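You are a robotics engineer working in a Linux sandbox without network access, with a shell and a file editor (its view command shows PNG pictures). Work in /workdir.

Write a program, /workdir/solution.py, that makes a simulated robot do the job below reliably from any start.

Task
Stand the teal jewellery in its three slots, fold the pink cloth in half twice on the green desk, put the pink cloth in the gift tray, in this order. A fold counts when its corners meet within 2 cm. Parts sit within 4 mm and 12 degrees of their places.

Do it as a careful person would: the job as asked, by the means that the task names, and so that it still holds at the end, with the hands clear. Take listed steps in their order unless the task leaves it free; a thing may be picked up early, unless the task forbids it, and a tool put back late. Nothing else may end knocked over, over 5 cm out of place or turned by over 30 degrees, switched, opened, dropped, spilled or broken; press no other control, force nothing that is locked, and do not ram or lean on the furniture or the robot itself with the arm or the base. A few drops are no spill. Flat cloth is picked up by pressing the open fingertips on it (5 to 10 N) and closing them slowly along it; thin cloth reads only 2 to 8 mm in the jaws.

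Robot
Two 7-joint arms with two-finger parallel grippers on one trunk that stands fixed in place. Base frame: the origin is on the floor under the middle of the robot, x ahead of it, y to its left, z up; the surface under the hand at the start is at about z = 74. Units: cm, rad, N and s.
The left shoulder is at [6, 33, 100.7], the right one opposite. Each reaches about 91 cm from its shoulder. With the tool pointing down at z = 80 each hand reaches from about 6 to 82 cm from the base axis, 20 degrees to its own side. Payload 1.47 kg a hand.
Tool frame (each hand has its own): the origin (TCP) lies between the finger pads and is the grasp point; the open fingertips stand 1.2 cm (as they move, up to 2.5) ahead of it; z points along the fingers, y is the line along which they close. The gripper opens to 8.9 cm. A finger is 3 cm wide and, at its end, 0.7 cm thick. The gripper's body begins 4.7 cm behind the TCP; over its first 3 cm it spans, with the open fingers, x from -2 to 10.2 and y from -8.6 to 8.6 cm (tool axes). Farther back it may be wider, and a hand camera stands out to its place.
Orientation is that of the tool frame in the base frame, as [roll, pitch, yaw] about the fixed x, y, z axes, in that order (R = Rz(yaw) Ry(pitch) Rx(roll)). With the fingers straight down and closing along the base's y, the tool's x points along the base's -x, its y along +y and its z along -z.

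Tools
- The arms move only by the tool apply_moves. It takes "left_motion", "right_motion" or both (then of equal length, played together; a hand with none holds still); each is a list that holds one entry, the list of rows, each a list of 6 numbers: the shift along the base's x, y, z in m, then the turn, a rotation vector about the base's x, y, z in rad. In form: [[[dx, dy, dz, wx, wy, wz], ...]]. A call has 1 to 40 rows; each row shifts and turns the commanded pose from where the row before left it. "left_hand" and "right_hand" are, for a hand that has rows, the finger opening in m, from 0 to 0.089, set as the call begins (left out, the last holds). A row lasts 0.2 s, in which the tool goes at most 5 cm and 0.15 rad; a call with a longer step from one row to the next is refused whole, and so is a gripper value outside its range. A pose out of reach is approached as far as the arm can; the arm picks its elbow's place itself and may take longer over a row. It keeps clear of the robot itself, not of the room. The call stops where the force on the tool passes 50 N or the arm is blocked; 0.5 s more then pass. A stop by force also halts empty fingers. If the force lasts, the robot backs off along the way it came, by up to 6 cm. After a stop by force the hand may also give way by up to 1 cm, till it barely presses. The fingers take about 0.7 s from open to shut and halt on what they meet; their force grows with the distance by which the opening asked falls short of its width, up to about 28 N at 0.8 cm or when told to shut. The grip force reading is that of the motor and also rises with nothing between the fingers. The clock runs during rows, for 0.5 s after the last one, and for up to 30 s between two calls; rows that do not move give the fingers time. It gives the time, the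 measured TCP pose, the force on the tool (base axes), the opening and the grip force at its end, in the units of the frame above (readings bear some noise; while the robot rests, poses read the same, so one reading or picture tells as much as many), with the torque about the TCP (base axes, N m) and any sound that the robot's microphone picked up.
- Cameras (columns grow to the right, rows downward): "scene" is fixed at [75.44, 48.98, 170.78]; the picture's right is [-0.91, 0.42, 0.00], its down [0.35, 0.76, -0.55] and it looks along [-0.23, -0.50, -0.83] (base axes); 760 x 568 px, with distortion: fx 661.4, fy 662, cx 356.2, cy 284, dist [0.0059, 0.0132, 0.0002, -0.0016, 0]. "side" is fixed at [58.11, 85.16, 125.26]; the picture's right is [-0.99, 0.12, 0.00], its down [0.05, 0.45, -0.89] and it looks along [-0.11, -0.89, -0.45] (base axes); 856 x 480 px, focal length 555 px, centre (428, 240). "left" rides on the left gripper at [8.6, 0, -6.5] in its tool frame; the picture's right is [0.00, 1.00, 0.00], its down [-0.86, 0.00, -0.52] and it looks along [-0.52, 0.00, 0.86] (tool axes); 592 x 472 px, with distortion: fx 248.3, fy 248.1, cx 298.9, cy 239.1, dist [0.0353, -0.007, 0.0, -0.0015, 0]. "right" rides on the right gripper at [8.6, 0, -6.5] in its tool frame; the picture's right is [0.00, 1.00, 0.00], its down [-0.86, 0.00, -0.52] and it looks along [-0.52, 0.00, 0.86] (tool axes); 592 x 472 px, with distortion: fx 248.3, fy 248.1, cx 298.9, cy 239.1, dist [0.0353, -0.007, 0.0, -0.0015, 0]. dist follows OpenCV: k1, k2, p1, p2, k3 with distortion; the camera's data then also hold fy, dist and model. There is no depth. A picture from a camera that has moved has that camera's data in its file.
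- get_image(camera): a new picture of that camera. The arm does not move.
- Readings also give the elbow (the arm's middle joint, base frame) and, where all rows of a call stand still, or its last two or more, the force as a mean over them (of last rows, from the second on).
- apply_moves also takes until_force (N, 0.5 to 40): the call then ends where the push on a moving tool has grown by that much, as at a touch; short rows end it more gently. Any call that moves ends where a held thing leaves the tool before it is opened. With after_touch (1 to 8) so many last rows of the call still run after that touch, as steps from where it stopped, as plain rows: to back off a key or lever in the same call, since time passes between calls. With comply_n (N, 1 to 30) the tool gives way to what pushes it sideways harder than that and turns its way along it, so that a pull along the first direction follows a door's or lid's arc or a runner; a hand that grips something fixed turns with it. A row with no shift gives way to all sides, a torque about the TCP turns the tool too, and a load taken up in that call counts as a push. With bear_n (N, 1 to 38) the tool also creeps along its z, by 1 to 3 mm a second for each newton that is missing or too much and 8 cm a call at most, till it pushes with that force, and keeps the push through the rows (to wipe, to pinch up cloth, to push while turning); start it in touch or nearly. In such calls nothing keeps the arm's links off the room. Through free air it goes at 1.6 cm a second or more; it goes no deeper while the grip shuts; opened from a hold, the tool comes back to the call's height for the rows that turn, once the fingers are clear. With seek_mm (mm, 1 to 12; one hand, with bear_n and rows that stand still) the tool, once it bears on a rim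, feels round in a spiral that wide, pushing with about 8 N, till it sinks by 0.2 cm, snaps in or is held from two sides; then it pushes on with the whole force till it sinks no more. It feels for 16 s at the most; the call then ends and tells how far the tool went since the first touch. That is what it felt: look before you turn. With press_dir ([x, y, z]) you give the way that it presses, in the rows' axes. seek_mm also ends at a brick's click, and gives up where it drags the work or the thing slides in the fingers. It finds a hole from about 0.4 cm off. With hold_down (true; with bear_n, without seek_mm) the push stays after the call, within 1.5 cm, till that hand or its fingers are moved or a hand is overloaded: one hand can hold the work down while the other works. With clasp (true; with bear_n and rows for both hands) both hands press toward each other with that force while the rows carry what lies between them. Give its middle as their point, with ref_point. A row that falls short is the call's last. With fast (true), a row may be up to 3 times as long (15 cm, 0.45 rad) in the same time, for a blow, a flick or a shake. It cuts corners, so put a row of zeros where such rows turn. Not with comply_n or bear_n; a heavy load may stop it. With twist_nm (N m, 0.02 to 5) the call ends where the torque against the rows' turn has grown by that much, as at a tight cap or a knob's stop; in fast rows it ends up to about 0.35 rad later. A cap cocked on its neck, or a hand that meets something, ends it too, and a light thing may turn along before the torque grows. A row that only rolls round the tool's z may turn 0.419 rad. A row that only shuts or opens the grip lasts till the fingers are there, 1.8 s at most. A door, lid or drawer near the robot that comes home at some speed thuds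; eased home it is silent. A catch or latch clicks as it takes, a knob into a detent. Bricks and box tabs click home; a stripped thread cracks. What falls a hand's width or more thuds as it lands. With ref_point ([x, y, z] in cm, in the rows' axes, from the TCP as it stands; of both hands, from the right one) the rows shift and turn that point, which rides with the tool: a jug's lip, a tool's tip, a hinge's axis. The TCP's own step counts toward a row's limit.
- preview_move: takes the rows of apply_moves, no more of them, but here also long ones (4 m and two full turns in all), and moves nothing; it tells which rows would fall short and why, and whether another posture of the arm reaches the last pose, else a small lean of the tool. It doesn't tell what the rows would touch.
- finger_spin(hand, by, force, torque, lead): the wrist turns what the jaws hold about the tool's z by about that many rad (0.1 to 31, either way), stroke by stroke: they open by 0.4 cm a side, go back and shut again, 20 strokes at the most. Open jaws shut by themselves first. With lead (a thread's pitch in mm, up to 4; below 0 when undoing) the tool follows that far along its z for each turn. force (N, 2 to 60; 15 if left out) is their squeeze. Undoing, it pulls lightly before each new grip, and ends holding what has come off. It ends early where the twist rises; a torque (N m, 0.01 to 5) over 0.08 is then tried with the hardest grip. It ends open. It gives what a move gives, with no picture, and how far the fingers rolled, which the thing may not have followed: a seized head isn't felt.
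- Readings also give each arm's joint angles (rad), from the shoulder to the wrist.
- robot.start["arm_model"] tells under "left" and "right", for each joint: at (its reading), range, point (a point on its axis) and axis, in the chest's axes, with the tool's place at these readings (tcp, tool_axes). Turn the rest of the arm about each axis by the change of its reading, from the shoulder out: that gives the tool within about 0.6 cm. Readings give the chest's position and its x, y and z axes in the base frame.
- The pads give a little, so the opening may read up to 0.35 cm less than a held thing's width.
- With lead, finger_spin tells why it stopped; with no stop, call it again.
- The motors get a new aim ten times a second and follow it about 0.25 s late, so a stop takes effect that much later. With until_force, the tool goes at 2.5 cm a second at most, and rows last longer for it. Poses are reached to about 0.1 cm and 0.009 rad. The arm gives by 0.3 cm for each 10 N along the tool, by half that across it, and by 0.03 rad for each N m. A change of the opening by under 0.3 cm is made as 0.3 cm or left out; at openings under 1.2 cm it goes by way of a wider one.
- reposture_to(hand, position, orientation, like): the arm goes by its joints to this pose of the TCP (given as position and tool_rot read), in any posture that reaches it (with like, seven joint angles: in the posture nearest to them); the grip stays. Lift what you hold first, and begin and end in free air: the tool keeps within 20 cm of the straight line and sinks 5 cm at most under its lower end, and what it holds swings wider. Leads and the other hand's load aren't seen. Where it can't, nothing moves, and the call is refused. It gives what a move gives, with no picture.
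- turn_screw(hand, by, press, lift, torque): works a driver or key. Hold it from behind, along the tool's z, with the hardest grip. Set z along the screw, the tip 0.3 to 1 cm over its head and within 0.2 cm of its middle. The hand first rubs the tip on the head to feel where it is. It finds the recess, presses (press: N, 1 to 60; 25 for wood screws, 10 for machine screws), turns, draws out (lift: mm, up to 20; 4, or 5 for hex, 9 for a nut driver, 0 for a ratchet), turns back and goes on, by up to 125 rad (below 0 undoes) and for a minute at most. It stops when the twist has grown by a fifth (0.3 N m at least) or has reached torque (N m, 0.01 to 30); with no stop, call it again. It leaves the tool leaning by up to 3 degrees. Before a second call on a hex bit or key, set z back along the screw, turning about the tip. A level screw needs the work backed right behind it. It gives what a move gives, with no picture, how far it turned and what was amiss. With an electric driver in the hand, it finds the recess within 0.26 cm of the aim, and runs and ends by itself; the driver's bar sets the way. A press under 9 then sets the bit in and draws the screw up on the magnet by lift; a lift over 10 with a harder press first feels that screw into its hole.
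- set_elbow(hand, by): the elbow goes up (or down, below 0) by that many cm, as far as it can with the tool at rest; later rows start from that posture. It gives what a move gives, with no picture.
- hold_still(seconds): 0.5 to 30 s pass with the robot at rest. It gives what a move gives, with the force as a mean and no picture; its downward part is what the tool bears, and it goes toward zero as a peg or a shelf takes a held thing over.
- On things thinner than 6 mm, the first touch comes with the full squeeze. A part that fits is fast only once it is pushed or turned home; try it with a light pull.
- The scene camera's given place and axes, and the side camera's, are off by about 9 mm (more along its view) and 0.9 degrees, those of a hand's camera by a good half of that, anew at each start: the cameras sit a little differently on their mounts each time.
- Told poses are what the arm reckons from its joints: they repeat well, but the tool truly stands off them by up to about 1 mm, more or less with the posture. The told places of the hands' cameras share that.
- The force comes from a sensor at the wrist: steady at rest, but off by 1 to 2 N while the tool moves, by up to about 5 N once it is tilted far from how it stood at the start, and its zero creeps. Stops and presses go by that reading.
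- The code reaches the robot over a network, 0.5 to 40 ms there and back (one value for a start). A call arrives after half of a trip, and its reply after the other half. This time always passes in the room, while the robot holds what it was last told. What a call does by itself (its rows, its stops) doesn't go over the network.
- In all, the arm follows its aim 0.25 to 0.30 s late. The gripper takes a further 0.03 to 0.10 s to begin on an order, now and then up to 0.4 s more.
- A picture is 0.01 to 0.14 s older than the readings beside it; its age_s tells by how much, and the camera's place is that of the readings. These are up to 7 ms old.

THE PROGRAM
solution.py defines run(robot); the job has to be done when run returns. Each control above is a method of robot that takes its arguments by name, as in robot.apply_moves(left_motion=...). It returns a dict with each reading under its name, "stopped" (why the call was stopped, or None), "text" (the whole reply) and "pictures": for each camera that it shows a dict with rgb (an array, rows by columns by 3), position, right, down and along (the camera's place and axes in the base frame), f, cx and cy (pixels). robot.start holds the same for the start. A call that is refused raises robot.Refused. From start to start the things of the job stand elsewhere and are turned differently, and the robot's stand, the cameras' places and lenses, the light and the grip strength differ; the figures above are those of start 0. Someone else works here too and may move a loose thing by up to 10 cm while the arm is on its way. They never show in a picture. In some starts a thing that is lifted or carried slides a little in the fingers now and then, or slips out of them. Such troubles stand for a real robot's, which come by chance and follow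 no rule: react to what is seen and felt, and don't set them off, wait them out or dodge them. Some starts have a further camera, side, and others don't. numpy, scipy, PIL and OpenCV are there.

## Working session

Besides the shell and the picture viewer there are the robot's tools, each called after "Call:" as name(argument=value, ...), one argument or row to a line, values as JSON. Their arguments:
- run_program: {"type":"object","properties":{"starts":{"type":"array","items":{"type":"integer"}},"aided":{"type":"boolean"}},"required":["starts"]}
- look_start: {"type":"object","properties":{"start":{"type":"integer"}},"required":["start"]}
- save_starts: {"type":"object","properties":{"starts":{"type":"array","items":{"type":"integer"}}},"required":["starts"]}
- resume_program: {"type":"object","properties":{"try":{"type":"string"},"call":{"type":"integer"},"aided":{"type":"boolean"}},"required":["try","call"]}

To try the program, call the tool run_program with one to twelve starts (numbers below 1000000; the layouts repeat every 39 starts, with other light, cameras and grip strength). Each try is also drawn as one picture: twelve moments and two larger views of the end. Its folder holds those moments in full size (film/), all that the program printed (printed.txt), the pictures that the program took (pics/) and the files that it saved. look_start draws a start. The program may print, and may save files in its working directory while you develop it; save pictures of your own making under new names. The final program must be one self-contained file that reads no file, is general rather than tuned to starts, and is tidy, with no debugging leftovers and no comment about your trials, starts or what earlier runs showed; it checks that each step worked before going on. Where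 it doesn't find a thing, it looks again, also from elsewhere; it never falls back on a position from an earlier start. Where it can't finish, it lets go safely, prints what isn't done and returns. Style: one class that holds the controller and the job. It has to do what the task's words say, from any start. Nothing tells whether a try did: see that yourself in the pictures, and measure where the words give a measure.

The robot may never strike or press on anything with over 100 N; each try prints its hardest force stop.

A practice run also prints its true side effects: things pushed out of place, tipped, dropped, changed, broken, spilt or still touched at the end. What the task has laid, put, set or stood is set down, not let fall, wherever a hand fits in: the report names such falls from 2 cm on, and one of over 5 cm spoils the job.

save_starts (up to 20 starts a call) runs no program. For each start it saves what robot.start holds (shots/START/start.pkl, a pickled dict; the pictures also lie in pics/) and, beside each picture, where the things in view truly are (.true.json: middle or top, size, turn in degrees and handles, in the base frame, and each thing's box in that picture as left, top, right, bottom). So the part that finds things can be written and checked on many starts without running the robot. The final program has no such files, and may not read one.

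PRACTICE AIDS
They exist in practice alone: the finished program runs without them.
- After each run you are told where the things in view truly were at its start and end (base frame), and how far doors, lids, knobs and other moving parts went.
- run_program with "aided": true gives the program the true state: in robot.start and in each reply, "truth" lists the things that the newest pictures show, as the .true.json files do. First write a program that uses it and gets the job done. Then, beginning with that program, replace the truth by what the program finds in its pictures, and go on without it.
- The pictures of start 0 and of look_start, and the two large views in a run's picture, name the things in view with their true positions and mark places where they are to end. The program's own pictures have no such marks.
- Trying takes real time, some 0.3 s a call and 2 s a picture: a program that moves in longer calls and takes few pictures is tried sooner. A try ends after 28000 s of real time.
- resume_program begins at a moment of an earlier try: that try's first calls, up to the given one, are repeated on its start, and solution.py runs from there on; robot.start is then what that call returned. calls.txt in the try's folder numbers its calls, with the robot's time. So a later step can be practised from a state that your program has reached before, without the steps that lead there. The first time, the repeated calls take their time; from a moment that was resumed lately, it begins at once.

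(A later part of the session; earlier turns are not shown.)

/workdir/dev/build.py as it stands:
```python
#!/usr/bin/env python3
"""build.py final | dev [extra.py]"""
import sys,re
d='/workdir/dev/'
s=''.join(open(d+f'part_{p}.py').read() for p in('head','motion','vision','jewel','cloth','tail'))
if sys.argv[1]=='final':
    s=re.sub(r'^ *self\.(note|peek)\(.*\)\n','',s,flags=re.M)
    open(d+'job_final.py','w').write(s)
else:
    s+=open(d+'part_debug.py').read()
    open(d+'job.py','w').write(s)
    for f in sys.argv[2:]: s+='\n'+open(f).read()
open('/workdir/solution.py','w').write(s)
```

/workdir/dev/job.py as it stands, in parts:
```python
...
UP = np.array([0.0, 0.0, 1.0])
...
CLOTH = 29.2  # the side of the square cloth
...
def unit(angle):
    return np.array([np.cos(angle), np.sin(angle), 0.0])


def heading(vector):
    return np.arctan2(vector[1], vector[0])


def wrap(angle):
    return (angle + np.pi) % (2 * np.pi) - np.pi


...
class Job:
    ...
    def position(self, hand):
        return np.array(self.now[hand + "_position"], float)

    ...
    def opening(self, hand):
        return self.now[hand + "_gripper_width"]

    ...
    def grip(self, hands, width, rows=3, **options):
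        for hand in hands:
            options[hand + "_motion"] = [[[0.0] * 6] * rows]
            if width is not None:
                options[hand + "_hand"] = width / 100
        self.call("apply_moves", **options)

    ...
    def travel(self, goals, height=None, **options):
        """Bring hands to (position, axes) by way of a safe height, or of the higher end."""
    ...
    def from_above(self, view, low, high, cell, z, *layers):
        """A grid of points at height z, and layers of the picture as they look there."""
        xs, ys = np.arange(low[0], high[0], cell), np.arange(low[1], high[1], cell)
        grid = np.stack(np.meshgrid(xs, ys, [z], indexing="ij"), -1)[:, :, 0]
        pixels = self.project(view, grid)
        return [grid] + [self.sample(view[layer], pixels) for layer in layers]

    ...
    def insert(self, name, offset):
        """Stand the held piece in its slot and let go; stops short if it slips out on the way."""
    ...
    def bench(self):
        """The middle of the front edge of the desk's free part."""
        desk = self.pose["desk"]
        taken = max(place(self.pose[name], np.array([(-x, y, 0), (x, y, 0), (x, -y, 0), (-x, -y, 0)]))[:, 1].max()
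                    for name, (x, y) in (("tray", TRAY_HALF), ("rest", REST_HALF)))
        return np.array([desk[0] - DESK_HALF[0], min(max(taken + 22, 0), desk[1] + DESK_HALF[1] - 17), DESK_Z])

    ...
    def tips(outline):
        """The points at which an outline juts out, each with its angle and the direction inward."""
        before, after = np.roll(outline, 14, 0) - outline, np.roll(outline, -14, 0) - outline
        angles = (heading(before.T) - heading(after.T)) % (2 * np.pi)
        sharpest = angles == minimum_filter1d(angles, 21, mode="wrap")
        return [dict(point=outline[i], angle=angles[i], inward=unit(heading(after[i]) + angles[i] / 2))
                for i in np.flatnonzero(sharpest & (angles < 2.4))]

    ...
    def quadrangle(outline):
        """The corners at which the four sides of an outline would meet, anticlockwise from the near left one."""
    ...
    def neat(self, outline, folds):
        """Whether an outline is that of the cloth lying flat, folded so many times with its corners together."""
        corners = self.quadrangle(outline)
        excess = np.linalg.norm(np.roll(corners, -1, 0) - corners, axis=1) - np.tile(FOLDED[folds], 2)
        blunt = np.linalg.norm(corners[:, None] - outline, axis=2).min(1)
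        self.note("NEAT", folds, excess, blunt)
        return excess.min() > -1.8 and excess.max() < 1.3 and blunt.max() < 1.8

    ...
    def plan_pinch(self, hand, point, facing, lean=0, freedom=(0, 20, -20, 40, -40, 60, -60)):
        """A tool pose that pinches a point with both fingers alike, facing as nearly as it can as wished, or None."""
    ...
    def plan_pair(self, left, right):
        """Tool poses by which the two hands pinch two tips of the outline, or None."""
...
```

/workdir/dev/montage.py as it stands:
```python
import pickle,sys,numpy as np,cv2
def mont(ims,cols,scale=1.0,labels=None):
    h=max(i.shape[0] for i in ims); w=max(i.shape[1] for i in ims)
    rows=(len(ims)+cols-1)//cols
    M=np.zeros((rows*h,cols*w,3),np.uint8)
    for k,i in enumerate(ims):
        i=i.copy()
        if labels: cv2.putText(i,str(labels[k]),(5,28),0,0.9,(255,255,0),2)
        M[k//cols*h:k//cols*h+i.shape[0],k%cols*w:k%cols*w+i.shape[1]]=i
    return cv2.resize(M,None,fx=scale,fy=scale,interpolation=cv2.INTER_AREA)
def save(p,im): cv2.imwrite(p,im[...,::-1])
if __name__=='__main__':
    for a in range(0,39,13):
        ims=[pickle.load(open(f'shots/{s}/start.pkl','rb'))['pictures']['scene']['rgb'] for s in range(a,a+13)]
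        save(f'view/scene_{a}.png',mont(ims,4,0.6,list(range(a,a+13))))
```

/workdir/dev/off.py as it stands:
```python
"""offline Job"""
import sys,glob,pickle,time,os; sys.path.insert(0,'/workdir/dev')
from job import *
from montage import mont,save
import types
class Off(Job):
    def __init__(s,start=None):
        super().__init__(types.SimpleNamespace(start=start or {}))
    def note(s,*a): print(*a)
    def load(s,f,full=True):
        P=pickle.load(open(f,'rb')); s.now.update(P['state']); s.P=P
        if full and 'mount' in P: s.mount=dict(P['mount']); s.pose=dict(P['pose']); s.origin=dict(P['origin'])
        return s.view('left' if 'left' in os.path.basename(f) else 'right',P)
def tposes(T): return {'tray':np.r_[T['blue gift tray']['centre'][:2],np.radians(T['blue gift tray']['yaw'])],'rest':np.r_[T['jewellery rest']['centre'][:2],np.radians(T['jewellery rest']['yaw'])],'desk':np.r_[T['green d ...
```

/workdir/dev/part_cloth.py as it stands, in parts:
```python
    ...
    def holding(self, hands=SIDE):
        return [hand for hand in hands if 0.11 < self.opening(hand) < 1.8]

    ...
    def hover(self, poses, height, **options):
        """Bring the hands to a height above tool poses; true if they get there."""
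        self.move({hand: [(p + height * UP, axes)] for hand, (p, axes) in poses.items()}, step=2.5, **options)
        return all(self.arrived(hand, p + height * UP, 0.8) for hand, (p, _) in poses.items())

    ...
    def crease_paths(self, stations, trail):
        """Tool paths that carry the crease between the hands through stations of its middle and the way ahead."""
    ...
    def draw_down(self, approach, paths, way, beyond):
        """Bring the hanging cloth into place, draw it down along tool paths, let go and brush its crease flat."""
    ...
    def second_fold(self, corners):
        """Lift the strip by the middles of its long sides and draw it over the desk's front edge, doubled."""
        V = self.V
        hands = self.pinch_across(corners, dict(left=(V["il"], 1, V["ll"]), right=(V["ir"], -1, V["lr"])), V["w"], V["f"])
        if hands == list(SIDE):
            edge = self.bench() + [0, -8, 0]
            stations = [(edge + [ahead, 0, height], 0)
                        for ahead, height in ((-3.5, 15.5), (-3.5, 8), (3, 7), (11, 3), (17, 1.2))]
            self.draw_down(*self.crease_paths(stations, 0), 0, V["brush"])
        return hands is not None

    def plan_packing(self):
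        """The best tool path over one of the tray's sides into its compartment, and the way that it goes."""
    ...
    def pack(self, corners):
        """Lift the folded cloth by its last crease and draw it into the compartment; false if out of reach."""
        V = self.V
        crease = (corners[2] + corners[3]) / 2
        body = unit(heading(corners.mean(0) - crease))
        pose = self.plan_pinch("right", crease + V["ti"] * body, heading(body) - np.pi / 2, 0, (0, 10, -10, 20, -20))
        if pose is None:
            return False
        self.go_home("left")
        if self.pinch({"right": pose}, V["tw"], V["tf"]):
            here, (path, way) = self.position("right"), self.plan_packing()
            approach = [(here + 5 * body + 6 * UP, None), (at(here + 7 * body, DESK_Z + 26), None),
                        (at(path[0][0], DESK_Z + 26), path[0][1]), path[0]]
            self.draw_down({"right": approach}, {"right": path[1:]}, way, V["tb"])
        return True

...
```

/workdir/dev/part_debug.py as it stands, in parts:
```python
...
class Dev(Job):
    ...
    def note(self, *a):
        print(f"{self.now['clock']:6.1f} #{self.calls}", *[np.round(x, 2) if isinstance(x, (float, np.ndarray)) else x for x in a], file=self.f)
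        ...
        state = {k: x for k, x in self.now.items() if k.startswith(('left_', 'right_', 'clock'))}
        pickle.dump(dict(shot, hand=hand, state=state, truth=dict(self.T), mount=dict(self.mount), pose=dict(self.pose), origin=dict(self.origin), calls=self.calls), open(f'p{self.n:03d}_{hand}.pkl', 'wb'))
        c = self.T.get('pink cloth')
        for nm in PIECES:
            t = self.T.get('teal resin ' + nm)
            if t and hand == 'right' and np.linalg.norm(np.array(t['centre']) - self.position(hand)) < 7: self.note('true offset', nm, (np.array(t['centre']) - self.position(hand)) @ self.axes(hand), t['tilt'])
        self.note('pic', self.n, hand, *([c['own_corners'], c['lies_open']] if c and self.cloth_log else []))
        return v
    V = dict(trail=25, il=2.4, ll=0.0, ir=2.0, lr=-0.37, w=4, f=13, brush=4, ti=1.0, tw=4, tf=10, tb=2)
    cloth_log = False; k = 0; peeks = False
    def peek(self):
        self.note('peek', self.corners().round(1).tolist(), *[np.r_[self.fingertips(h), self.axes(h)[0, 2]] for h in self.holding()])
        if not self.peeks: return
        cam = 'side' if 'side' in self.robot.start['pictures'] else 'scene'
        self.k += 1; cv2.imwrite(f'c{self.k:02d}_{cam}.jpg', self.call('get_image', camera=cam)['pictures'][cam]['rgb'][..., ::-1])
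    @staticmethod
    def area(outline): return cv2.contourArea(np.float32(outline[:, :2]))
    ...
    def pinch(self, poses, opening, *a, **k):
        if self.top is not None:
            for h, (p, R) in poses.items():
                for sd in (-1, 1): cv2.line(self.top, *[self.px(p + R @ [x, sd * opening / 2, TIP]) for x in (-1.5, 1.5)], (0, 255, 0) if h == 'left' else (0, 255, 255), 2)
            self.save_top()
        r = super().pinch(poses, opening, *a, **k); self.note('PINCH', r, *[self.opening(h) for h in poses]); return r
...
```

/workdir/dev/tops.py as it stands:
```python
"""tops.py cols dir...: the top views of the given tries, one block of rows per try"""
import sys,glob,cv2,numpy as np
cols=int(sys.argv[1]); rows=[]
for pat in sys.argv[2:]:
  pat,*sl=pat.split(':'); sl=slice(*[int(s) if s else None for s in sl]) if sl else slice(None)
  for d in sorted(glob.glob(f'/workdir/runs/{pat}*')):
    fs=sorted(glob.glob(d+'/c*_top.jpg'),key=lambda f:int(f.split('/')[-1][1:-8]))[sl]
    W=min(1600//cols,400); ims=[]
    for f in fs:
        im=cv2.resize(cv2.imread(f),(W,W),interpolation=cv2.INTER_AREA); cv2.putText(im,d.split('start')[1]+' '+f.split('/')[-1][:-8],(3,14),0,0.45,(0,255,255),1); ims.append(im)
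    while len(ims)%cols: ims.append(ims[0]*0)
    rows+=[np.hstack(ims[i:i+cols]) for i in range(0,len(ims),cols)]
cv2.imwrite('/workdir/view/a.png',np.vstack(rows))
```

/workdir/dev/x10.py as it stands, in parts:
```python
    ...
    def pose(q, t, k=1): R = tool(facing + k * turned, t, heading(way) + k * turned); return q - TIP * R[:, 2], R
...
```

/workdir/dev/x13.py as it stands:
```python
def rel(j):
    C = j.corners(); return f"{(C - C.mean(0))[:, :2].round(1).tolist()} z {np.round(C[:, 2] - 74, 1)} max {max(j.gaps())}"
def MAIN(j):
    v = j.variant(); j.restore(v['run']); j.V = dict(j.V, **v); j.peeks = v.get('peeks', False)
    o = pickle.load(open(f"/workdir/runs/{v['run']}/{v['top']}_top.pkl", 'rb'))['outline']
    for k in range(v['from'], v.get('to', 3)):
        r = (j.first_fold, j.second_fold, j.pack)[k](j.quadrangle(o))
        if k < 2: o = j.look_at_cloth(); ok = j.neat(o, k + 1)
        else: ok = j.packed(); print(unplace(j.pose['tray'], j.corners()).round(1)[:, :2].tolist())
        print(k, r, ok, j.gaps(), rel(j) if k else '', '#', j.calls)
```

Call:
resume_program(
  try="059_start203",
  call=92,
  aided=true,
)

```text
start 203: the program ran to its end; ended at 283 s after 57 calls; force stops 0; side effects: none; picture: runs/061_start203/film.png
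truly, at the start (base frame, cm): blue gift tray middle [60.4, -35.5, 75.4], turned -46.0 degrees; teal resin bangle middle [50.8, 22.3, 78.2], turned 76.0 degrees; teal resin ring middle [49.0, 15.1, 76.5], turned 76.0 degrees; teal resin pendant middle [47.8, 9.9, 76.7], turned 76.0 degrees; pink cloth middle [70.5, 16.6, 75.6], its own corners [[72.2, 6.8, 74.1], [64.8, 13.6, 74.2], [73.6, 27.8, 74.3], [76.4, 25.9, 74.1]], 27% lying open; green desk top [59.9, -6.2, 74.0], turned -90.0 degrees; gift tray top [57.7, -38.1, 74.4], turned -46.0 degrees; jewellery rest middle [49.5, 17.2, 75.0], turned -104.0 degrees
truly, at the end (base frame, cm): blue gift tray middle [60.0, -35.2, 75.4], turned -46.0 degrees; teal resin bangle middle [44.0, -17.3, 78.2], turned 76.0 degrees; teal resin ring middle [42.1, -24.8, 76.5], turned 76.0 degrees; teal resin pendant middle [40.8, -30.0, 76.7], turned 75.0 degrees; pink cloth middle [60.1, -39.7, 76.1], its own corners [[67.4, -39.9, 74.5], [69.2, -44.6, 74.1], [56.3, -46.7, 74.5], [58.5, -46.7, 75.5]], 27% lying open; green desk top [59.9, -6.2, 74.0], turned -90.0 degrees; gift tray top [57.4, -37.8, 74.4], turned -46.0 degrees; jewellery rest middle [42.7, -22.7, 75.0], turned -104.0 degrees
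truly, parts that move: door lever turns from 0 (shut) to 40 (open) degrees: -0 at the start, -0 to -0 on the way, -0 at the end
0 True True [29.4, 0.2, 28.8, 0.4, 29.2, 29.0]  # 18
1 True True [0.6, 0.6, 0.6, 0.4, 0.8, 0.8] [[-0.1, -0.4], [-0.4, 0.1], [0.1, 0.4], [0.3, -0.2]] z [0.2 0.2 0.3 0.1] max 0.8 # 35
[[8.6, 2.0], [13.2, 0.1], [5.9, -10.7], [7.4, -9.1]]
2 True False [5.0, 13.1, 2.2, 11.2, 13.0, 10.9] [[4.5, 4.6], [6.3, -0.1], [-6.6, -2.2], [-4.4, -2.2]] z [0.5 0.1 0.5 1.5] max 13.1 # 57
```

```bash
cd /workdir/runs/061_start203; awk '/#35 /,/#48 /' log.txt | cut -c1-210 | grep -v "pic \| l n"; ls *.jpg | tr '\n' ' '; python3 - <<'EOF'
import cv2,glob,numpy as np
fs=sorted(glob.glob('c*_s*.jpg'))[2:]+sorted(glob.glob('c*_top.jpg'))[1:]
ims=[cv2.resize(cv2.imread(f),(520,390)) for f in fs]
while len(ims)%3: ims.append(ims[0]*0)
cv2.imwrite('/workdir/view/a.png',np.vstack([np.hstack(ims[i:i+3]) for i in range(0,len(ims),3)]))
EOF
```

```text
 238.6 #35 TOP 6 0.26 [[39.1, 8.0, 74.2], [38.8, 8.5, 74.2], [39.3, 8.8, 74.3], [39.5, 8.2, 74.1]] [0.6, 0.6, 0.6, 0.4, 0.8, 0.8]
 238.6 #35 NEAT 2 [ 0.56  0.58 -0.17  0.37] [0.46 0.7  0.55 0.26]
    245.1 #37 apply r n17 [52.89  1.73 82.5 ] F [0.6 0.5 0.6] w 3.97 0.0 q [ 0.38  0.56  0.3   1.72 -0.2   0.89 -0.83] 
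    246.1 #38 apply r n2 [52.85  1.63 77.79] F [0.6 0.3 0.6] w 3.97 0.0 q [ 0.39  0.64  0.28  1.75 -0.23  0.79 -0.81] 
    247.2 #39 apply r n3 [52.91  1.66 76.65] F [0.6 0.1 1.9] w 3.97 0.1 q [ 0.4   0.66  0.27  1.74 -0.24  0.77 -0.81] 
    248.3 #40 apply r n3 [53.01  1.74 76.63] F [-0.9 -1.3  9.8] w 4.0 2.0 q [ 0.4   0.67  0.27  1.74 -0.24  0.77 -0.81] 
    249.5 #41 apply r n1 [53.09  1.89 76.76] F [ 0.4  0.2 10.3] w 1.09 28.0 q [ 0.4   0.66  0.27  1.74 -0.24  0.76 -0.81] 
    250.6 #42 apply r n3 [52.84  1.67 78.28] F [0.6 0.2 0.1] w 1.04 28.0 q [ 0.39  0.63  0.28  1.75 -0.23  0.8  -0.81] 
 250.6 #42 PINCH ['right'] 1.04
    259.2 #43 apply r n40 [ 64.97 -43.77 100.08] F [ 0.   0.2 -0.2] w 0.19 27.5 q [ 0.04  0.2  -0.16  1.82 -0.3   0.83  2.18] 
    260.5 #44 apply r n4 [ 66.32 -46.9   95.75] F [-0.1  0.2 -0.1] w 0.19 27.6 q [ 0.03  0.28 -0.21  1.85 -0.31  0.68  2.42] 
 261.5 #45 peek [[65.6, -42.0, 74.4], [73.2, -46.4, 74.1], [62.5, -50.2, 81.7], [63.4, -51.0, 79.5]] [ 67.06 -47.64  93.49   0.3 ]
    266.1 #47 apply r n20 [ 53.24 -33.43  77.86] F [0.2 0.1 0.3] w 0.19 27.6 q [ 0.77  0.35 -0.73  2.44 -0.6   0.2   3.05] 
 266.1 #47 peek [[67.8, -40.1, 74.5], [69.2, -44.6, 74.1], [56.7, -47.0, 74.5], [58.9, -47.0, 75.5]] [ 53.96 -34.19  75.59   0.29]
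    267.4 #49 apply r n3 [ 53.23 -33.34  77.85] F [ 0.1  0.1 -0.1] w 2.27 0.1 q [ 0.77  0.34 -0.73  2.44 -0.6   0.2   3.06] 
    270.0 #50 apply r n10 [ 51.91 -37.92  87.89] F [ 0.2  0.4 -0.2] w 2.27 0.0 q [ 1.01 -0.09 -1.04  2.46 -0.78  0.54  2.97] 
    271.3 #51 apply r n1 [ 51.82 -37.89  87.85] F [-0.2  0.2 -0.1] w 8.88 0.1 q [ 1.01 -0.09 -1.04  2.46 -0.79  0.54  2.98] 
    276.0 #52 apply r n21 [ 60.36 -35.43  97.94] F [0.4 0.  0.4] w 8.88 0.1 q [ 0.71  0.36 -0.88  1.69  0.29  1.24 -0.2 ] 
    279.6 #54 apply r n10 [ 57.36 -37.62  96.5 ] F [0.5 0.2 0.4] w 8.88 0.0 q [ 0.9   0.31 -1.1   1.85  0.3   1.16  0.68] 
    283.4 #56 apply r n16 [ 57.35 -37.58  96.34] F [0.3 0.1 0.2] w 8.88 0.0 q [ 0.68  0.22 -0.84  1.86  0.18  1.13 -1.03] 
 283.4 #57 TOP 9 0.27 [[67.4, -39.9, 74.5], [69.2, -44.6, 74.1], [56.3, -46.7, 74.5], [58.5, -46.7, 75.5]] [5.0, 13.1, 2.2, 11.2, 13.0, 10.9]
 283.4 #57 NEAT 2 [-4.17  0.23  3.43  7.35] [2.02 0.84 2.2  2.87]
 283.4 #57 real 250.54
c01_scene.jpg c02_scene.jpg c03_top.jpg c04_scene.jpg c05_scene.jpg c06_top.jpg c07_scene.jpg c08_scene.jpg c09_top.jpg p001_left.jpg p002_right.jpg p003_left.jpg p004_right.jpg p005_right.jpg p006_right.jpg p007_right.jpg 
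```

View /workdir/view/a.png

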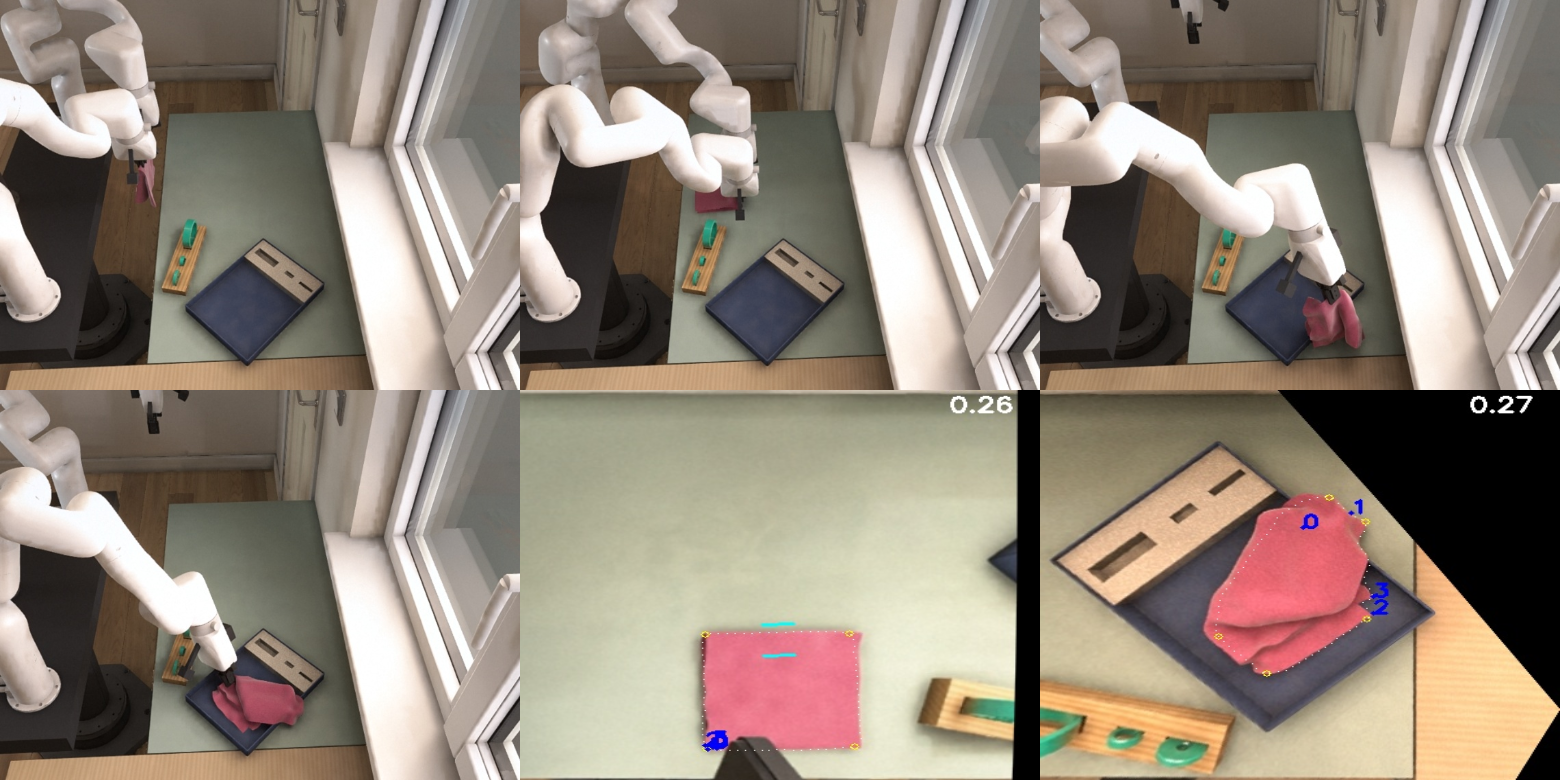

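```bash
cd /workdir/dev; python3 - <<'EOF'
s=open('part_cloth.py').read()
s=s.replace('''(11, 3), (17, 1.2))]
            self.draw_down(*self.crease_paths(stations, 0), 0, V["brush"])''','''(11, 3), (17, V["low"]))]
            self.draw_down(*self.crease_paths(stations, 0), 0, 0)''')
s=s.replace('''        if self.pinch({"right": pose}, V["tw"], V["tf"]):
            here, (path, way) = self.position("right"), self.plan_packing()
''','''        self.travel({"right": (pose[0] + 7 * UP, pose[1])}, width=V["tw"])
        self.hover({"right": pose}, V["th"])
        self.grip(["right"], 0, rows=1)
        self.note("ridge", self.opening("right"))
        if self.holding(["right"]):
            here, (path, way) = self.position("right"), self.plan_packing()
''')
open('part_cloth.py','w').write(s)
d=open('part_debug.py').read()
d=d.replace("brush=4, ti=1.0, tw=4, tf=10, tb=2","low=0.5, ti=0.3, tw=4.5, th=0.35, tb=2")
open('part_debug.py','w').write(d)
EOF
echo '[{"run":"059_start203","top":"c04","from":0,"peeks":true}]' > variants.json; python3 build.py dev x13.py; head -3 ../runs/061_start203/calls.txt | cut -c1-150; wc -l ../runs/061_start203/calls.txt; cat > cam.py <<'EOF'
"""cam.py run glob... : montage"""
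import cv2,glob,numpy as np,sys
fs=[f for g in sys.argv[3:] for f in sorted(glob.glob(f'/workdir/runs/{sys.argv[1]}*/{g}'))]; n=int(sys.argv[2]); W=1500//n
ims=[cv2.resize(cv2.imread(f),(W,W*3//4),interpolation=cv2.INTER_AREA) for f in fs]
while len(ims)%n: ims.append(ims[0]*0)
cv2.imwrite('/workdir/view/a.png',np.vstack([np.hstack(ims[i:i+n]) for i in range(0,len(ims),n)]))
EOF
```

```text
1 4.4 s reposture_to
2 4.4 s get_image
3 8.4 s reposture_to
149 ../runs/061_start203/calls.txt
```

Call:
resume_program(
  try="059_start203",
  call=92,
  aided=true,
)

```text
start 203: the program ran to its end; ended at 278 s after 54 calls; force stops 0; side effects: none; picture: runs/062_start203/film.png
truly, at the start (base frame, cm): blue gift tray middle [60.4, -35.5, 75.4], turned -46.0 degrees; teal resin bangle middle [50.8, 22.3, 78.2], turned 76.0 degrees; teal resin ring middle [49.0, 15.1, 76.5], turned 76.0 degrees; teal resin pendant middle [47.8, 9.9, 76.7], turned 76.0 degrees; pink cloth middle [70.5, 16.6, 75.6], its own corners [[72.2, 6.8, 74.1], [64.8, 13.6, 74.2], [73.6, 27.8, 74.3], [76.4, 25.9, 74.1]], 27% lying open; green desk top [59.9, -6.2, 74.0], turned -90.0 degrees; gift tray top [57.7, -38.1, 74.4], turned -46.0 degrees; jewellery rest middle [49.5, 17.2, 75.0], turned -104.0 degrees
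truly, at the end (base frame, cm): blue gift tray middle [60.1, -35.3, 75.4], turned -46.0 degrees; teal resin bangle middle [44.0, -17.3, 78.2], turned 76.0 degrees; teal resin ring middle [42.1, -24.8, 76.5], turned 76.0 degrees; teal resin pendant middle [40.8, -30.0, 76.7], turned 75.0 degrees; pink cloth middle [57.8, -38.4, 74.7], its own corners [[58.4, -48.0, 74.6], [58.9, -48.5, 74.7], [57.1, -48.2, 74.6], [58.4, -47.7, 74.5]], 27% lying open; green desk top [59.9, -6.2, 74.0], turned -90.0 degrees; gift tray top [57.4, -37.9, 74.4], turned -46.0 degrees; jewellery rest middle [42.7, -22.7, 75.0], turned -104.0 degrees
truly, parts that move: door lever turns from 0 (shut) to 40 (open) degrees: -0 at the start, -0 to -0 on the way, -0 at the end
0 True True [29.4, 0.2, 28.8, 0.4, 29.2, 29.0]  # 18
1 True True [0.6, 0.6, 1.0, 0.9, 0.5, 1.5] [[-0.0, -0.2], [-0.6, -0.0], [-0.1, 0.3], [0.9, -0.0]] z [0.1 0.1 0.4 0.1] max 1.5 # 35
[[8.1, -10.1], [8.8, -10.1], [7.4, -11.2], [7.9, -9.9]]
2 True False [0.7, 1.8, 1.4, 0.3, 1.3, 0.9] [[0.2, 0.1], [0.7, -0.4], [-1.1, -0.1], [0.2, 0.4]] z [0.6 0.7 0.6 0.5] max 1.8 # 54
```

```bash
cd /workdir/runs/062_start203; grep -h "peek\|NEAT\|ridge\|PINCH" log.txt | cut -c1-200; awk '/ridge/,/#47 /' log.txt | grep "r n" | cut -c1-170; python3 ../../dev/cam.py 062 3 'c0[678]*.jpg' 'c09*.jpg' 'p00[47]*.jpg'
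```

```text
 182.0 #7 PINCH ['left', 'right'] 0.24 0.24
 188.5 #9 peek [[66.3, 23.1, 76.1], [37.7, 23.1, 75.9], [37.9, 23.2, 76.2], [65.1, 23.1, 76.5]] [64.22 23.16 89.34  0.01] [39.86 23.18 89.28 -0.  ]
 193.0 #11 peek [[66.8, 9.9, 74.1], [37.4, 10.1, 74.1], [37.6, 10.3, 74.2], [66.4, 10.2, 74.1]] [64.17 -2.89 75.21  0.21] [39.83 -2.78 75.09  0.  ]
 201.4 #18 NEAT 1 [-0.29  0.02 -0.04  0.2 ] [1.5  0.25 0.22 0.59]
 218.0 #25 PINCH ['left', 'right'] 0.29 0.32
 223.3 #27 peek [[32.4, 8.5, 75.7], [31.3, 8.5, 75.4], [31.2, 9.1, 76.5], [32.4, 8.7, 76.5]] [31.55  6.56 89.21 -0.01] [31.41 -2.11 89.74  0.  ]
 227.4 #29 peek [[39.3, 8.2, 74.1], [38.7, 8.5, 74.1], [39.3, 8.8, 74.2], [40.2, 8.4, 74.1]] [52.1   6.31 74.33  0.01] [52.09 -2.18 74.95  0.02]
 235.0 #35 NEAT 2 [ 0.56  0.03 -0.56  0.35] [0.65 0.56 0.49 0.44]
 243.8 #39 ridge 0.29
 255.0 #42 peek [[63.6, -51.5, 79.2], [64.4, -52.4, 78.7], [63.2, -52.8, 80.4], [63.5, -51.4, 79.4]] [ 67.04 -47.54  93.31   0.3 ]
 259.7 #44 peek [[58.8, -48.2, 74.6], [59.3, -48.7, 74.7], [57.6, -48.5, 74.6], [58.8, -47.8, 74.5]] [ 53.97 -34.13  75.73   0.3 ]
 278.0 #54 NEAT 2 [0.54 1.47 1.54 0.57] [1.   1.07 1.35 0.83]
    252.5 #40 apply r n40 [ 64.98 -43.7   99.87] F [ 0.   0.2 -0.4] w 0.24 27.9 q [ 0.01  0.19 -0.13  1.83 -0.32  0.82  2.19] 
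    254.0 #41 apply r n4 [ 66.3  -46.79  95.55] F [ 0.2  0.1 -0.6] w 0.24 27.5 q [ 0.01  0.28 -0.18  1.85 -0.33  0.68  2.43] 
    259.7 #44 apply r n20 [ 53.23 -33.37  77.99] F [ 0.5 -0.2  0.5] w 0.24 27.9 q [ 0.77  0.34 -0.73  2.44 -0.62  0.2   3.07] 
    261.1 #46 apply r n3 [ 53.23 -33.4   77.99] F [ 0.2  0.  -0.1] w 2.24 0.0 q [ 0.77  0.34 -0.73  2.44 -0.62  0.2   3.07] 
    263.6 #47 apply r n10 [ 51.84 -37.94  87.91] F [ 0.1  0.3 -0.2] w 2.24 0.2 q [ 1.88  0.16 -1.91  2.5  -0.38  0.41  2.69] 
```

View /workdir/view/a.png

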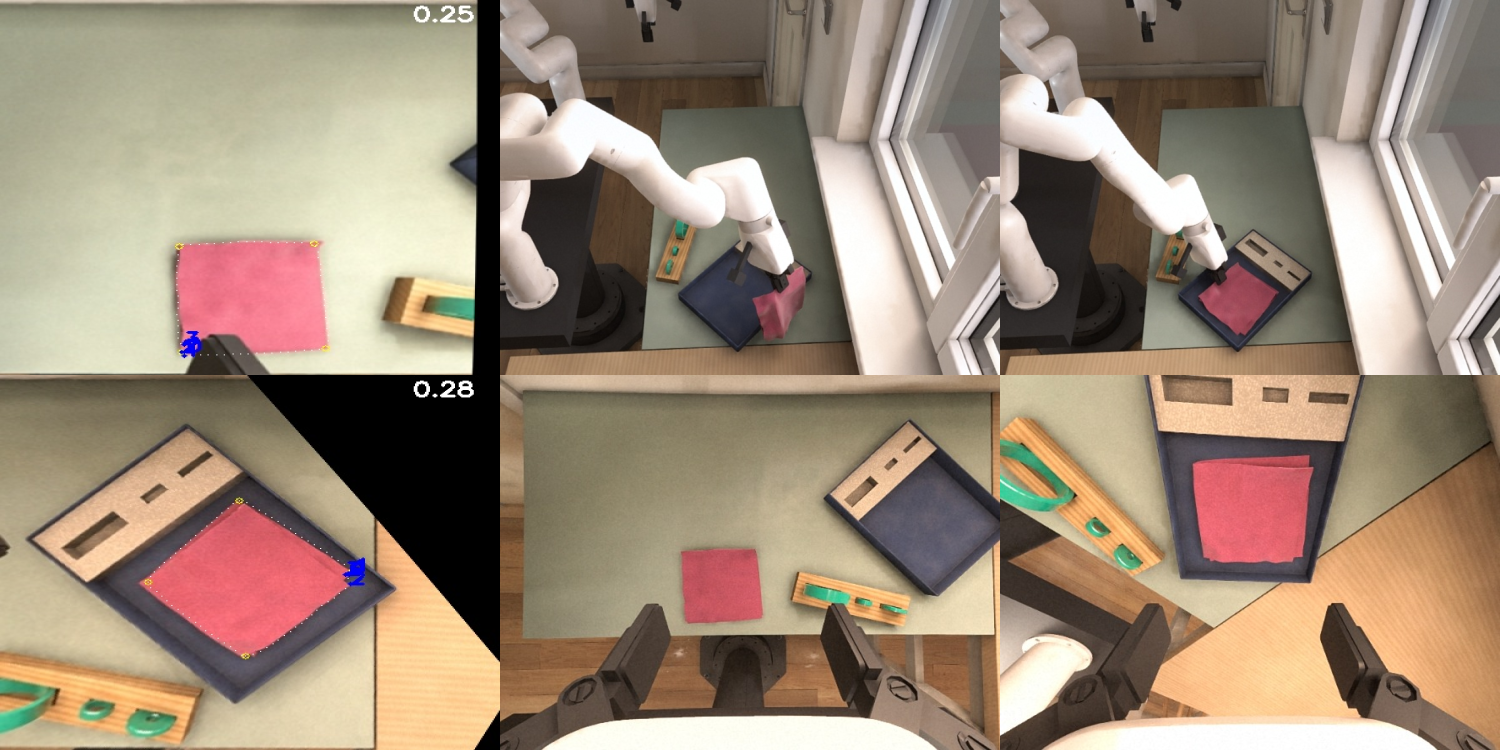

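```bash
cd /workdir/dev; cat > t_why.py <<'EOF'
import sys; sys.path.insert(0,'/workdir/dev')
from off import *
class O2(Off):
    def note(s,*a): pass
for d in sorted(glob.glob('/workdir/runs/'+sys.argv[1]+'*')):
    if '207' in d: continue
    for f in sorted(glob.glob(d+'/c*_top.pkl')):
        P=pickle.load(open(f,'rb')); o=P['outline']; C=P['corners']
        if o is None: continue
        a=cv2.contourArea(np.float32(o[:,:2]))/CLOTH**2
        if a>0.8: continue
        j=O2(); j.pose=P['pose']; T=j.tips(o)
        def which(p):
            D=np.linalg.norm(C[:,:2]-p[:2],axis=1); k=np.argsort(D)
            return k[0] if D[k[0]]<3 and D[k[1]]>4.5 else None
        good=[(l,r) for l,r in permutations(T,2) if which(l['point']) is not None and which(r['point']) is not None and (which(l['point'])-which(r['point']))%2]
        if not good or any(j.plan_pair(*g) for g in good): continue
        out=[]
        for l,r in good:
            line=l['point']-r['point']; fc=wrap(heading(line)-np.pi/2)
            if abs(fc)>np.pi/2: continue
            ok=[j.plan_pinch(h,t['point']+2.7*t['inward'],fc) is not None for h,t in(('left',l),('right',r))]
            out.append(f"L{np.linalg.norm(line):.0f} f{np.degrees(fc):.0f} {''.join('+-'[not k] for k in ok)}"+('' if all(ok) else f" {(l['point'][:2]-j.bench()[:2]).round()} {(r['point'][:2]-j.bench()[:2]).round()}"))
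        print(d[-3:],f[-10:-8],f'{a:.2f}',j.bench()[:2].round(),' | '.join(out))
EOF
python3 t_why.py 059; python3 tops.py 8 '059_start200' '059_start202' '059_start204'
```

```text
200 01 0.16 [40.  0.] L16 f-33 ++ | L9 f37 ++
201 01 0.26 [40. 19.] L13 f34 ++
201 11 0.42 [40. 19.] L26 f62 -+ [-0. 16.] [23.  4.]
202 01 0.17 [35. 12.] L12 f36 ++ | L8 f54 ++
202 02 0.27 [35. 12.] L19 f-15 ++ | L16 f76 ++
203 01 0.26 [35. 10.] L9 f54 ++ | L12 f39 ++
203 07 0.37 [35. 10.] L6 f39 ++
204 01 0.22 [50. 21.] L12 f74 +- [23.  5.] [34.  2.]
204 03 0.40 [50. 21.] L17 f-44 +- [26. 16.] [14.  4.] | L28 f41 +- [14.  4.] [ 33. -17.]
204 07 0.31 [50. 21.] L17 f-13 ++ | L8 f19 +- [31. 12.] [34.  5.]
204 09 0.31 [50. 21.] L21 f-39 ++ | L9 f35 ++
204 11 0.27 [50. 21.] L20 f-8 ++ | L16 f70 ++
204 13 0.38 [50. 21.] L19 f-59 +- [29. 15.] [13.  5.]
205 01 0.25 [35.  7.] L22 f-11 ++ | L13 f45 ++
205 06 0.42 [35.  7.] L7 f12 ++
206 01 0.15 [25. 15.] L5 f-88 ++ | L20 f29 ++
206 10 0.32 [25. 15.] L10 f69 ++
206 12 0.37 [25. 15.] L9 f-60 ++ | L23 f-17 ++
208 01 0.23 [50. 10.] L11 f67 ++ | L16 f-0 ++
208 13 0.41 [50. 10.] L22 f66 -+ [ 1. 13.] [21.  4.]
208 14 0.34 [50. 10.] L13 f12 ++ | L10 f30 ++
209 01 0.21 [40. 17.] L16 f-50 ++ | L13 f23 ++
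209 11 0.30 [40. 17.] L12 f86 ++
209 12 0.31 [40. 17.] L7 f81 ++
209 13 0.35 [40. 17.] L9 f84 ++
210 01 0.19 [30. 10.] L17 f-49 ++ | L20 f-41 ++ | L12 f24 ++ | L9 f42 ++
210 06 0.45 [30. 10.] L19 f-31 ++
210 07 0.38 [30. 10.] L24 f-22 ++ | L13 f35 ++
211 01 0.20 [30. 16.] L12 f51 ++
```

View /workdir/view/a.png

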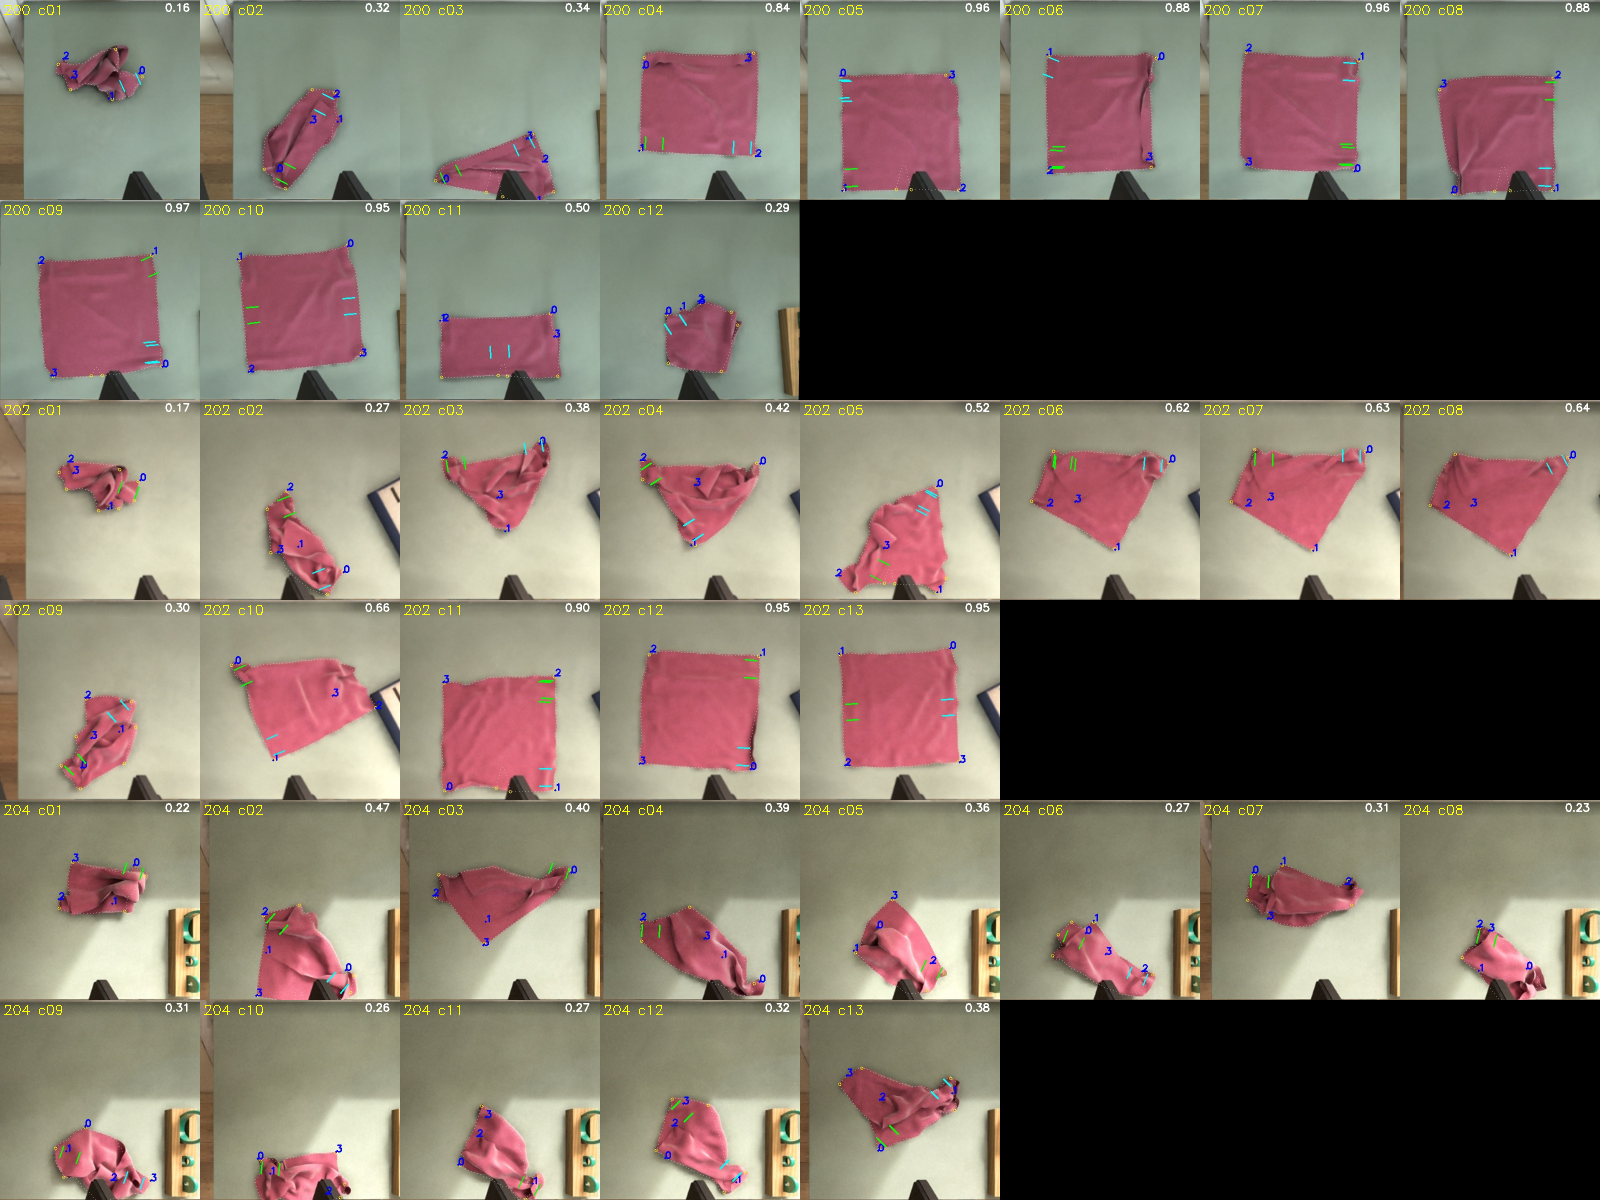

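```bash
cd /workdir/dev; cat > t_tips.py <<'EOF'
import sys; sys.path.insert(0,'/workdir/dev')
from off import *
class O2(Off):
    def note(s,*a): s.last=a
rows=[]
for pat in sys.argv[1:]:
 for d in sorted(glob.glob('/workdir/runs/'+pat+'*')):
    if '059_start207' in d: continue
    for f in sorted(glob.glob(d+'/c*_top.pkl')):
        P=pickle.load(open(f,'rb')); o=P['outline']; C=P['corners']
        if o is None or not len(C): continue
        a=cv2.contourArea(np.float32(o[:,:2]))/CLOTH**2
        j=O2(); j.pose=P['pose']
        if a>0.9:
            ok=j.neat(o,0); q=j.quadrangle(o); err=np.linalg.norm(q[:,None,:2]-C[:,:2],axis=2); k=err.argmin(1)
            print(d[-3:],f[-10:-8],f'{a:.2f}',int(ok),'ex',j.last[2].round(1),'bl',j.last[3].round(1),'err',err.min(1).round(1),'z',(C[k,2]-74).round(1))
EOF
python3 t_tips.py 059
```

```text
200 05 0.96 0 ex [ 0.1 -0.4 -0.7 -1. ] bl [0.2 0.4 2.1 0.2] err [0.5 0.4 2.  0.6] z [0.2 0.1 0.4 0.2]
200 07 0.96 0 ex [-0.2 -1.  -0.3 -0.3] bl [2.1 0.6 0.3 0.8] err [1.9 0.3 0.3 1. ] z [0.3 0.4 0.2 0.5]
200 09 0.97 0 ex [-0.1 -0.8 -0.1  0. ] bl [1.9 0.7 0.4 0.6] err [1.7 0.7 0.6 0.3] z [0.2 0.5 0.1 0.8]
200 10 0.95 1 ex [-0.2 -1.5 -0.6 -0.3] bl [0.6 1.7 1.5 0.4] err [0.4 1.4 1.9 0.5] z [0.7 0.3 1.1 0.3]
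201 05 0.99 1 ex [-0.3 -0.2  0.2 -0.4] bl [0.4 0.5 0.6 0.6] err [0.4 0.2 0.7 0.4] z [0.1 0.3 0.1 0.2]
201 13 0.94 1 ex [-0.5 -0.7 -0.8 -1.2] bl [1.8 1.  0.7 0.3] err [2.3 1.3 0.4 0.3] z [0.3 0.1 0.1 1.4]
202 11 0.90 0 ex [-0.8 -0.1 -1.  -3.9] bl [0.2 0.5 0.7 0.2] err [1.5 0.2 0.5 0.4] z [1.8 0.1 0.4 0.1]
202 12 0.95 0 ex [-2.1 -0.2  0.5 -0.9] bl [0.3 0.3 0.8 1.8] err [0.  0.9 0.5 1.8] z [0.1 1.6 0.1 1.3]
202 13 0.95 1 ex [-0.4 -1.1 -0.8 -0.7] bl [1.3 0.4 0.8 0.4] err [1.1 0.3 1.4 0.8] z [1.1 0.1 1.1 0.1]
203 04 0.97 1 ex [-0.8  0.3  0.2 -1. ] bl [0.3 0.7 0.4 0.6] err [0.1 0.6 0.3 0.4] z [0.1 0.1 0.1 0.1]
205 03 0.96 1 ex [-0.4 -0.3 -0.4 -1.3] bl [0.3 0.8 0.4 0.4] err [0.3 0.5 0.4 0. ] z [0.7 0.1 0.1 0.6]
205 08 0.98 0 ex [-0.2  0.1  0.1 -1. ] bl [0.5 0.6 2.  0.9] err [0.2 0.6 4.  1.2] z [0.1 0.3 0.1 0.1]
205 10 0.95 1 ex [-0.4 -0.5 -0.4 -0.8] bl [0.3 0.3 0.4 0.8] err [0.7 0.3 0.2 0.3] z [0.2 0.1 1.4 0.1]
206 04 0.93 0 ex [-2.7 -0.3  0.2 -0.7] bl [0.6 1.2 0.6 1.4] err [0.6 2.2 0.1 2.2] z [0.4 0.3 0.1 0.1]
206 05 0.95 0 ex [ 0.6  0.3 -2.5 -0.9] bl [1.3 0.4 0.8 0.2] err [1.  0.3 0.4 0.6] z [0.1 0.3 0.1 0.1]
206 07 0.98 1 ex [-0.4 -0.7  0.   0.3] bl [0.9 0.6 0.5 0.6] err [0.8 0.3 0.3 0.3] z [0.1 0.6 0.1 0.1]
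208 03 0.90 0 ex [-3.2 -1.5  0.4 -0.4] bl [0.4 2.2 1.1 0.5] err [0.2 3.2 0.7 0.1] z [0.4 0.1 0.1 0.1]
208 04 0.98 1 ex [-0.3 -1.   0.2  0.1] bl [0.4 0.7 0.4 0.8] err [0.2 0.4 1.3 0.3] z [0.3 0.1 0.2 0.1]
208 05 0.93 0 ex [-2.6 -1.5  0.3  0. ] bl [0.4 0.7 0.5 0.9] err [0.1 3.  0.3 0.4] z [0.2 0.1 0.1 0.1]
208 06 0.98 1 ex [-0.1 -0.4  0.1 -0.4] bl [0.3 0.7 0.3 0.7] err [0.1 0.4 0.7 0.6] z [0.3 0.1 0.2 0.5]
208 07 0.99 1 ex [-0.  -0.3 -0.3  0. ] bl [0.4 0.6 0.3 0.8] err [0.1 0.5 0.6 0.4] z [0.2 0.1 0.2 0.1]
208 08 0.98 1 ex [-0.2 -0.4 -0.2 -0.1] bl [0.3 0.8 0.5 0.7] err [0.1 0.5 0.2 0.5] z [0.2 0.1 0.1 0.1]
208 09 0.98 1 ex [-0.2 -0.4 -0.3  0. ] bl [0.4 0.8 0.2 0.7] err [0.  0.6 0.4 0.3] z [0.2 0.1 0.1 0.1]
209 03 0.97 0 ex [-0.2 -0.3 -0.7  0.1] bl [0.3 2.  1.2 0.7] err [0.2 3.6 2.4 0.4] z [0.1 0.1 0.1 0.1]
209 04 0.91 0 ex [-4.1  0.   0.3 -0.7] bl [0.2 0.9 1.2 0.5] err [2.  0.5 0.8 0.5] z [0.1 0.1 0.1 0.1]
209 08 0.96 1 ex [-0.5 -0.8 -0.2 -0.5] bl [0.8 0.3 0.9 1. ] err [0.7 0.1 0.8 1.2] z [0.2 0.2 0.3 0.1]
210 12 0.94 1 ex [-0.4 -0.3 -1.7 -0.9] bl [0.7 1.1 0.3 0.3] err [0.4 0.8 0.4 1.4] z [0.1 0.1 0.1 0.4]
211 05 0.94 0 ex [ 0.  -1.4 -0.5  0.4] bl [0.6 1.  3.  0.9] err [0.4 0.6 5.5 0.5] z [0.8 0.1 0.1 0.1]
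211 06 0.95 0 ex [-0.  -1.7 -0.  -1.3] bl [0.3 0.7 2.2 0.5] err [1.2 1.3 2.1 0.1] z [0.4 0.1 0.1 0.1]
211 07 0.93 0 ex [ 0.3 -1.5 -1.1 -0.6] bl [0.9 2.3 1.4 0.8] err [0.7 1.8 1.7 0.5] z [0.1 0.1 0.2 0.5]
211 08 0.91 0 ex [ 0.3 -1.8 -1.8 -0.7] bl [2.3 1.  0.5 0.2] err [1.9 0.7 0.6 0.4] z [0.1 0.2 0.7 0.1]
211 13 0.93 0 ex [-0.6 -0.1 -0.6 -3.1] bl [0.3 0.5 1.3 0.6] err [2.7 0.4 1.7 0.3] z [0.1 0.4 1.7 0.1]
```

```bash
cd /workdir/dev; cat > t_crop.py <<'EOF'
import sys; sys.path.insert(0,'/workdir/dev')
from off import *
class O2(Off):
    def note(s,*a): s.last=a
ims=[]
for pat in sys.argv[1:]:
 for d in sorted(glob.glob('/workdir/runs/'+pat+'*')):
    for f in sorted(glob.glob(d+'/c*_top.pkl')):
        P=pickle.load(open(f,'rb')); o=P['outline']; C=P['corners']
        if o is None or not len(C): continue
        a=cv2.contourArea(np.float32(o[:,:2]))/CLOTH**2
        if a<0.92: continue
        j=O2(); q=j.quadrangle(o); err=np.linalg.norm(q[:,None,:2]-C[:,:2],axis=2)
        for i in np.flatnonzero(err.min(1)>1.6):
            v=j.load(glob.glob(f"{d}/p{P['pics'][0 if i in(0,3) else 1]:03d}_*.pkl")[0]); c=q[i]+3*unit(heading(q.mean(0)-q[i]))
            im=np.ascontiguousarray(j.from_above(v,c[:2]-6,c[:2]+6,0.06,74.2,'rgb')[1][::-1,::-1].clip(0,255).astype(np.uint8))[:200,:200,::-1].copy()
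            t=C[err[i].argmin()]; cv2.circle(im,(int((c[1]+6-t[1])/0.06),int((c[0]+6-t[0])/0.06)),3,(255,0,0),-1)
            cv2.putText(im,f"{d[-3:]} {f[-10:-8]} e{err[i].min():.1f} z{t[2]-74:.1f}",(2,14),0,0.45,(0,255,255),1); ims.append(im)
ims=ims[:24]
while len(ims)%8: ims.append(ims[0]*0)
cv2.imwrite('/workdir/view/a.png',np.vstack([np.hstack(ims[i:i+8]) for i in range(0,len(ims),8)]))
EOF
python3 t_crop.py 059
```

```text
(no output)
```

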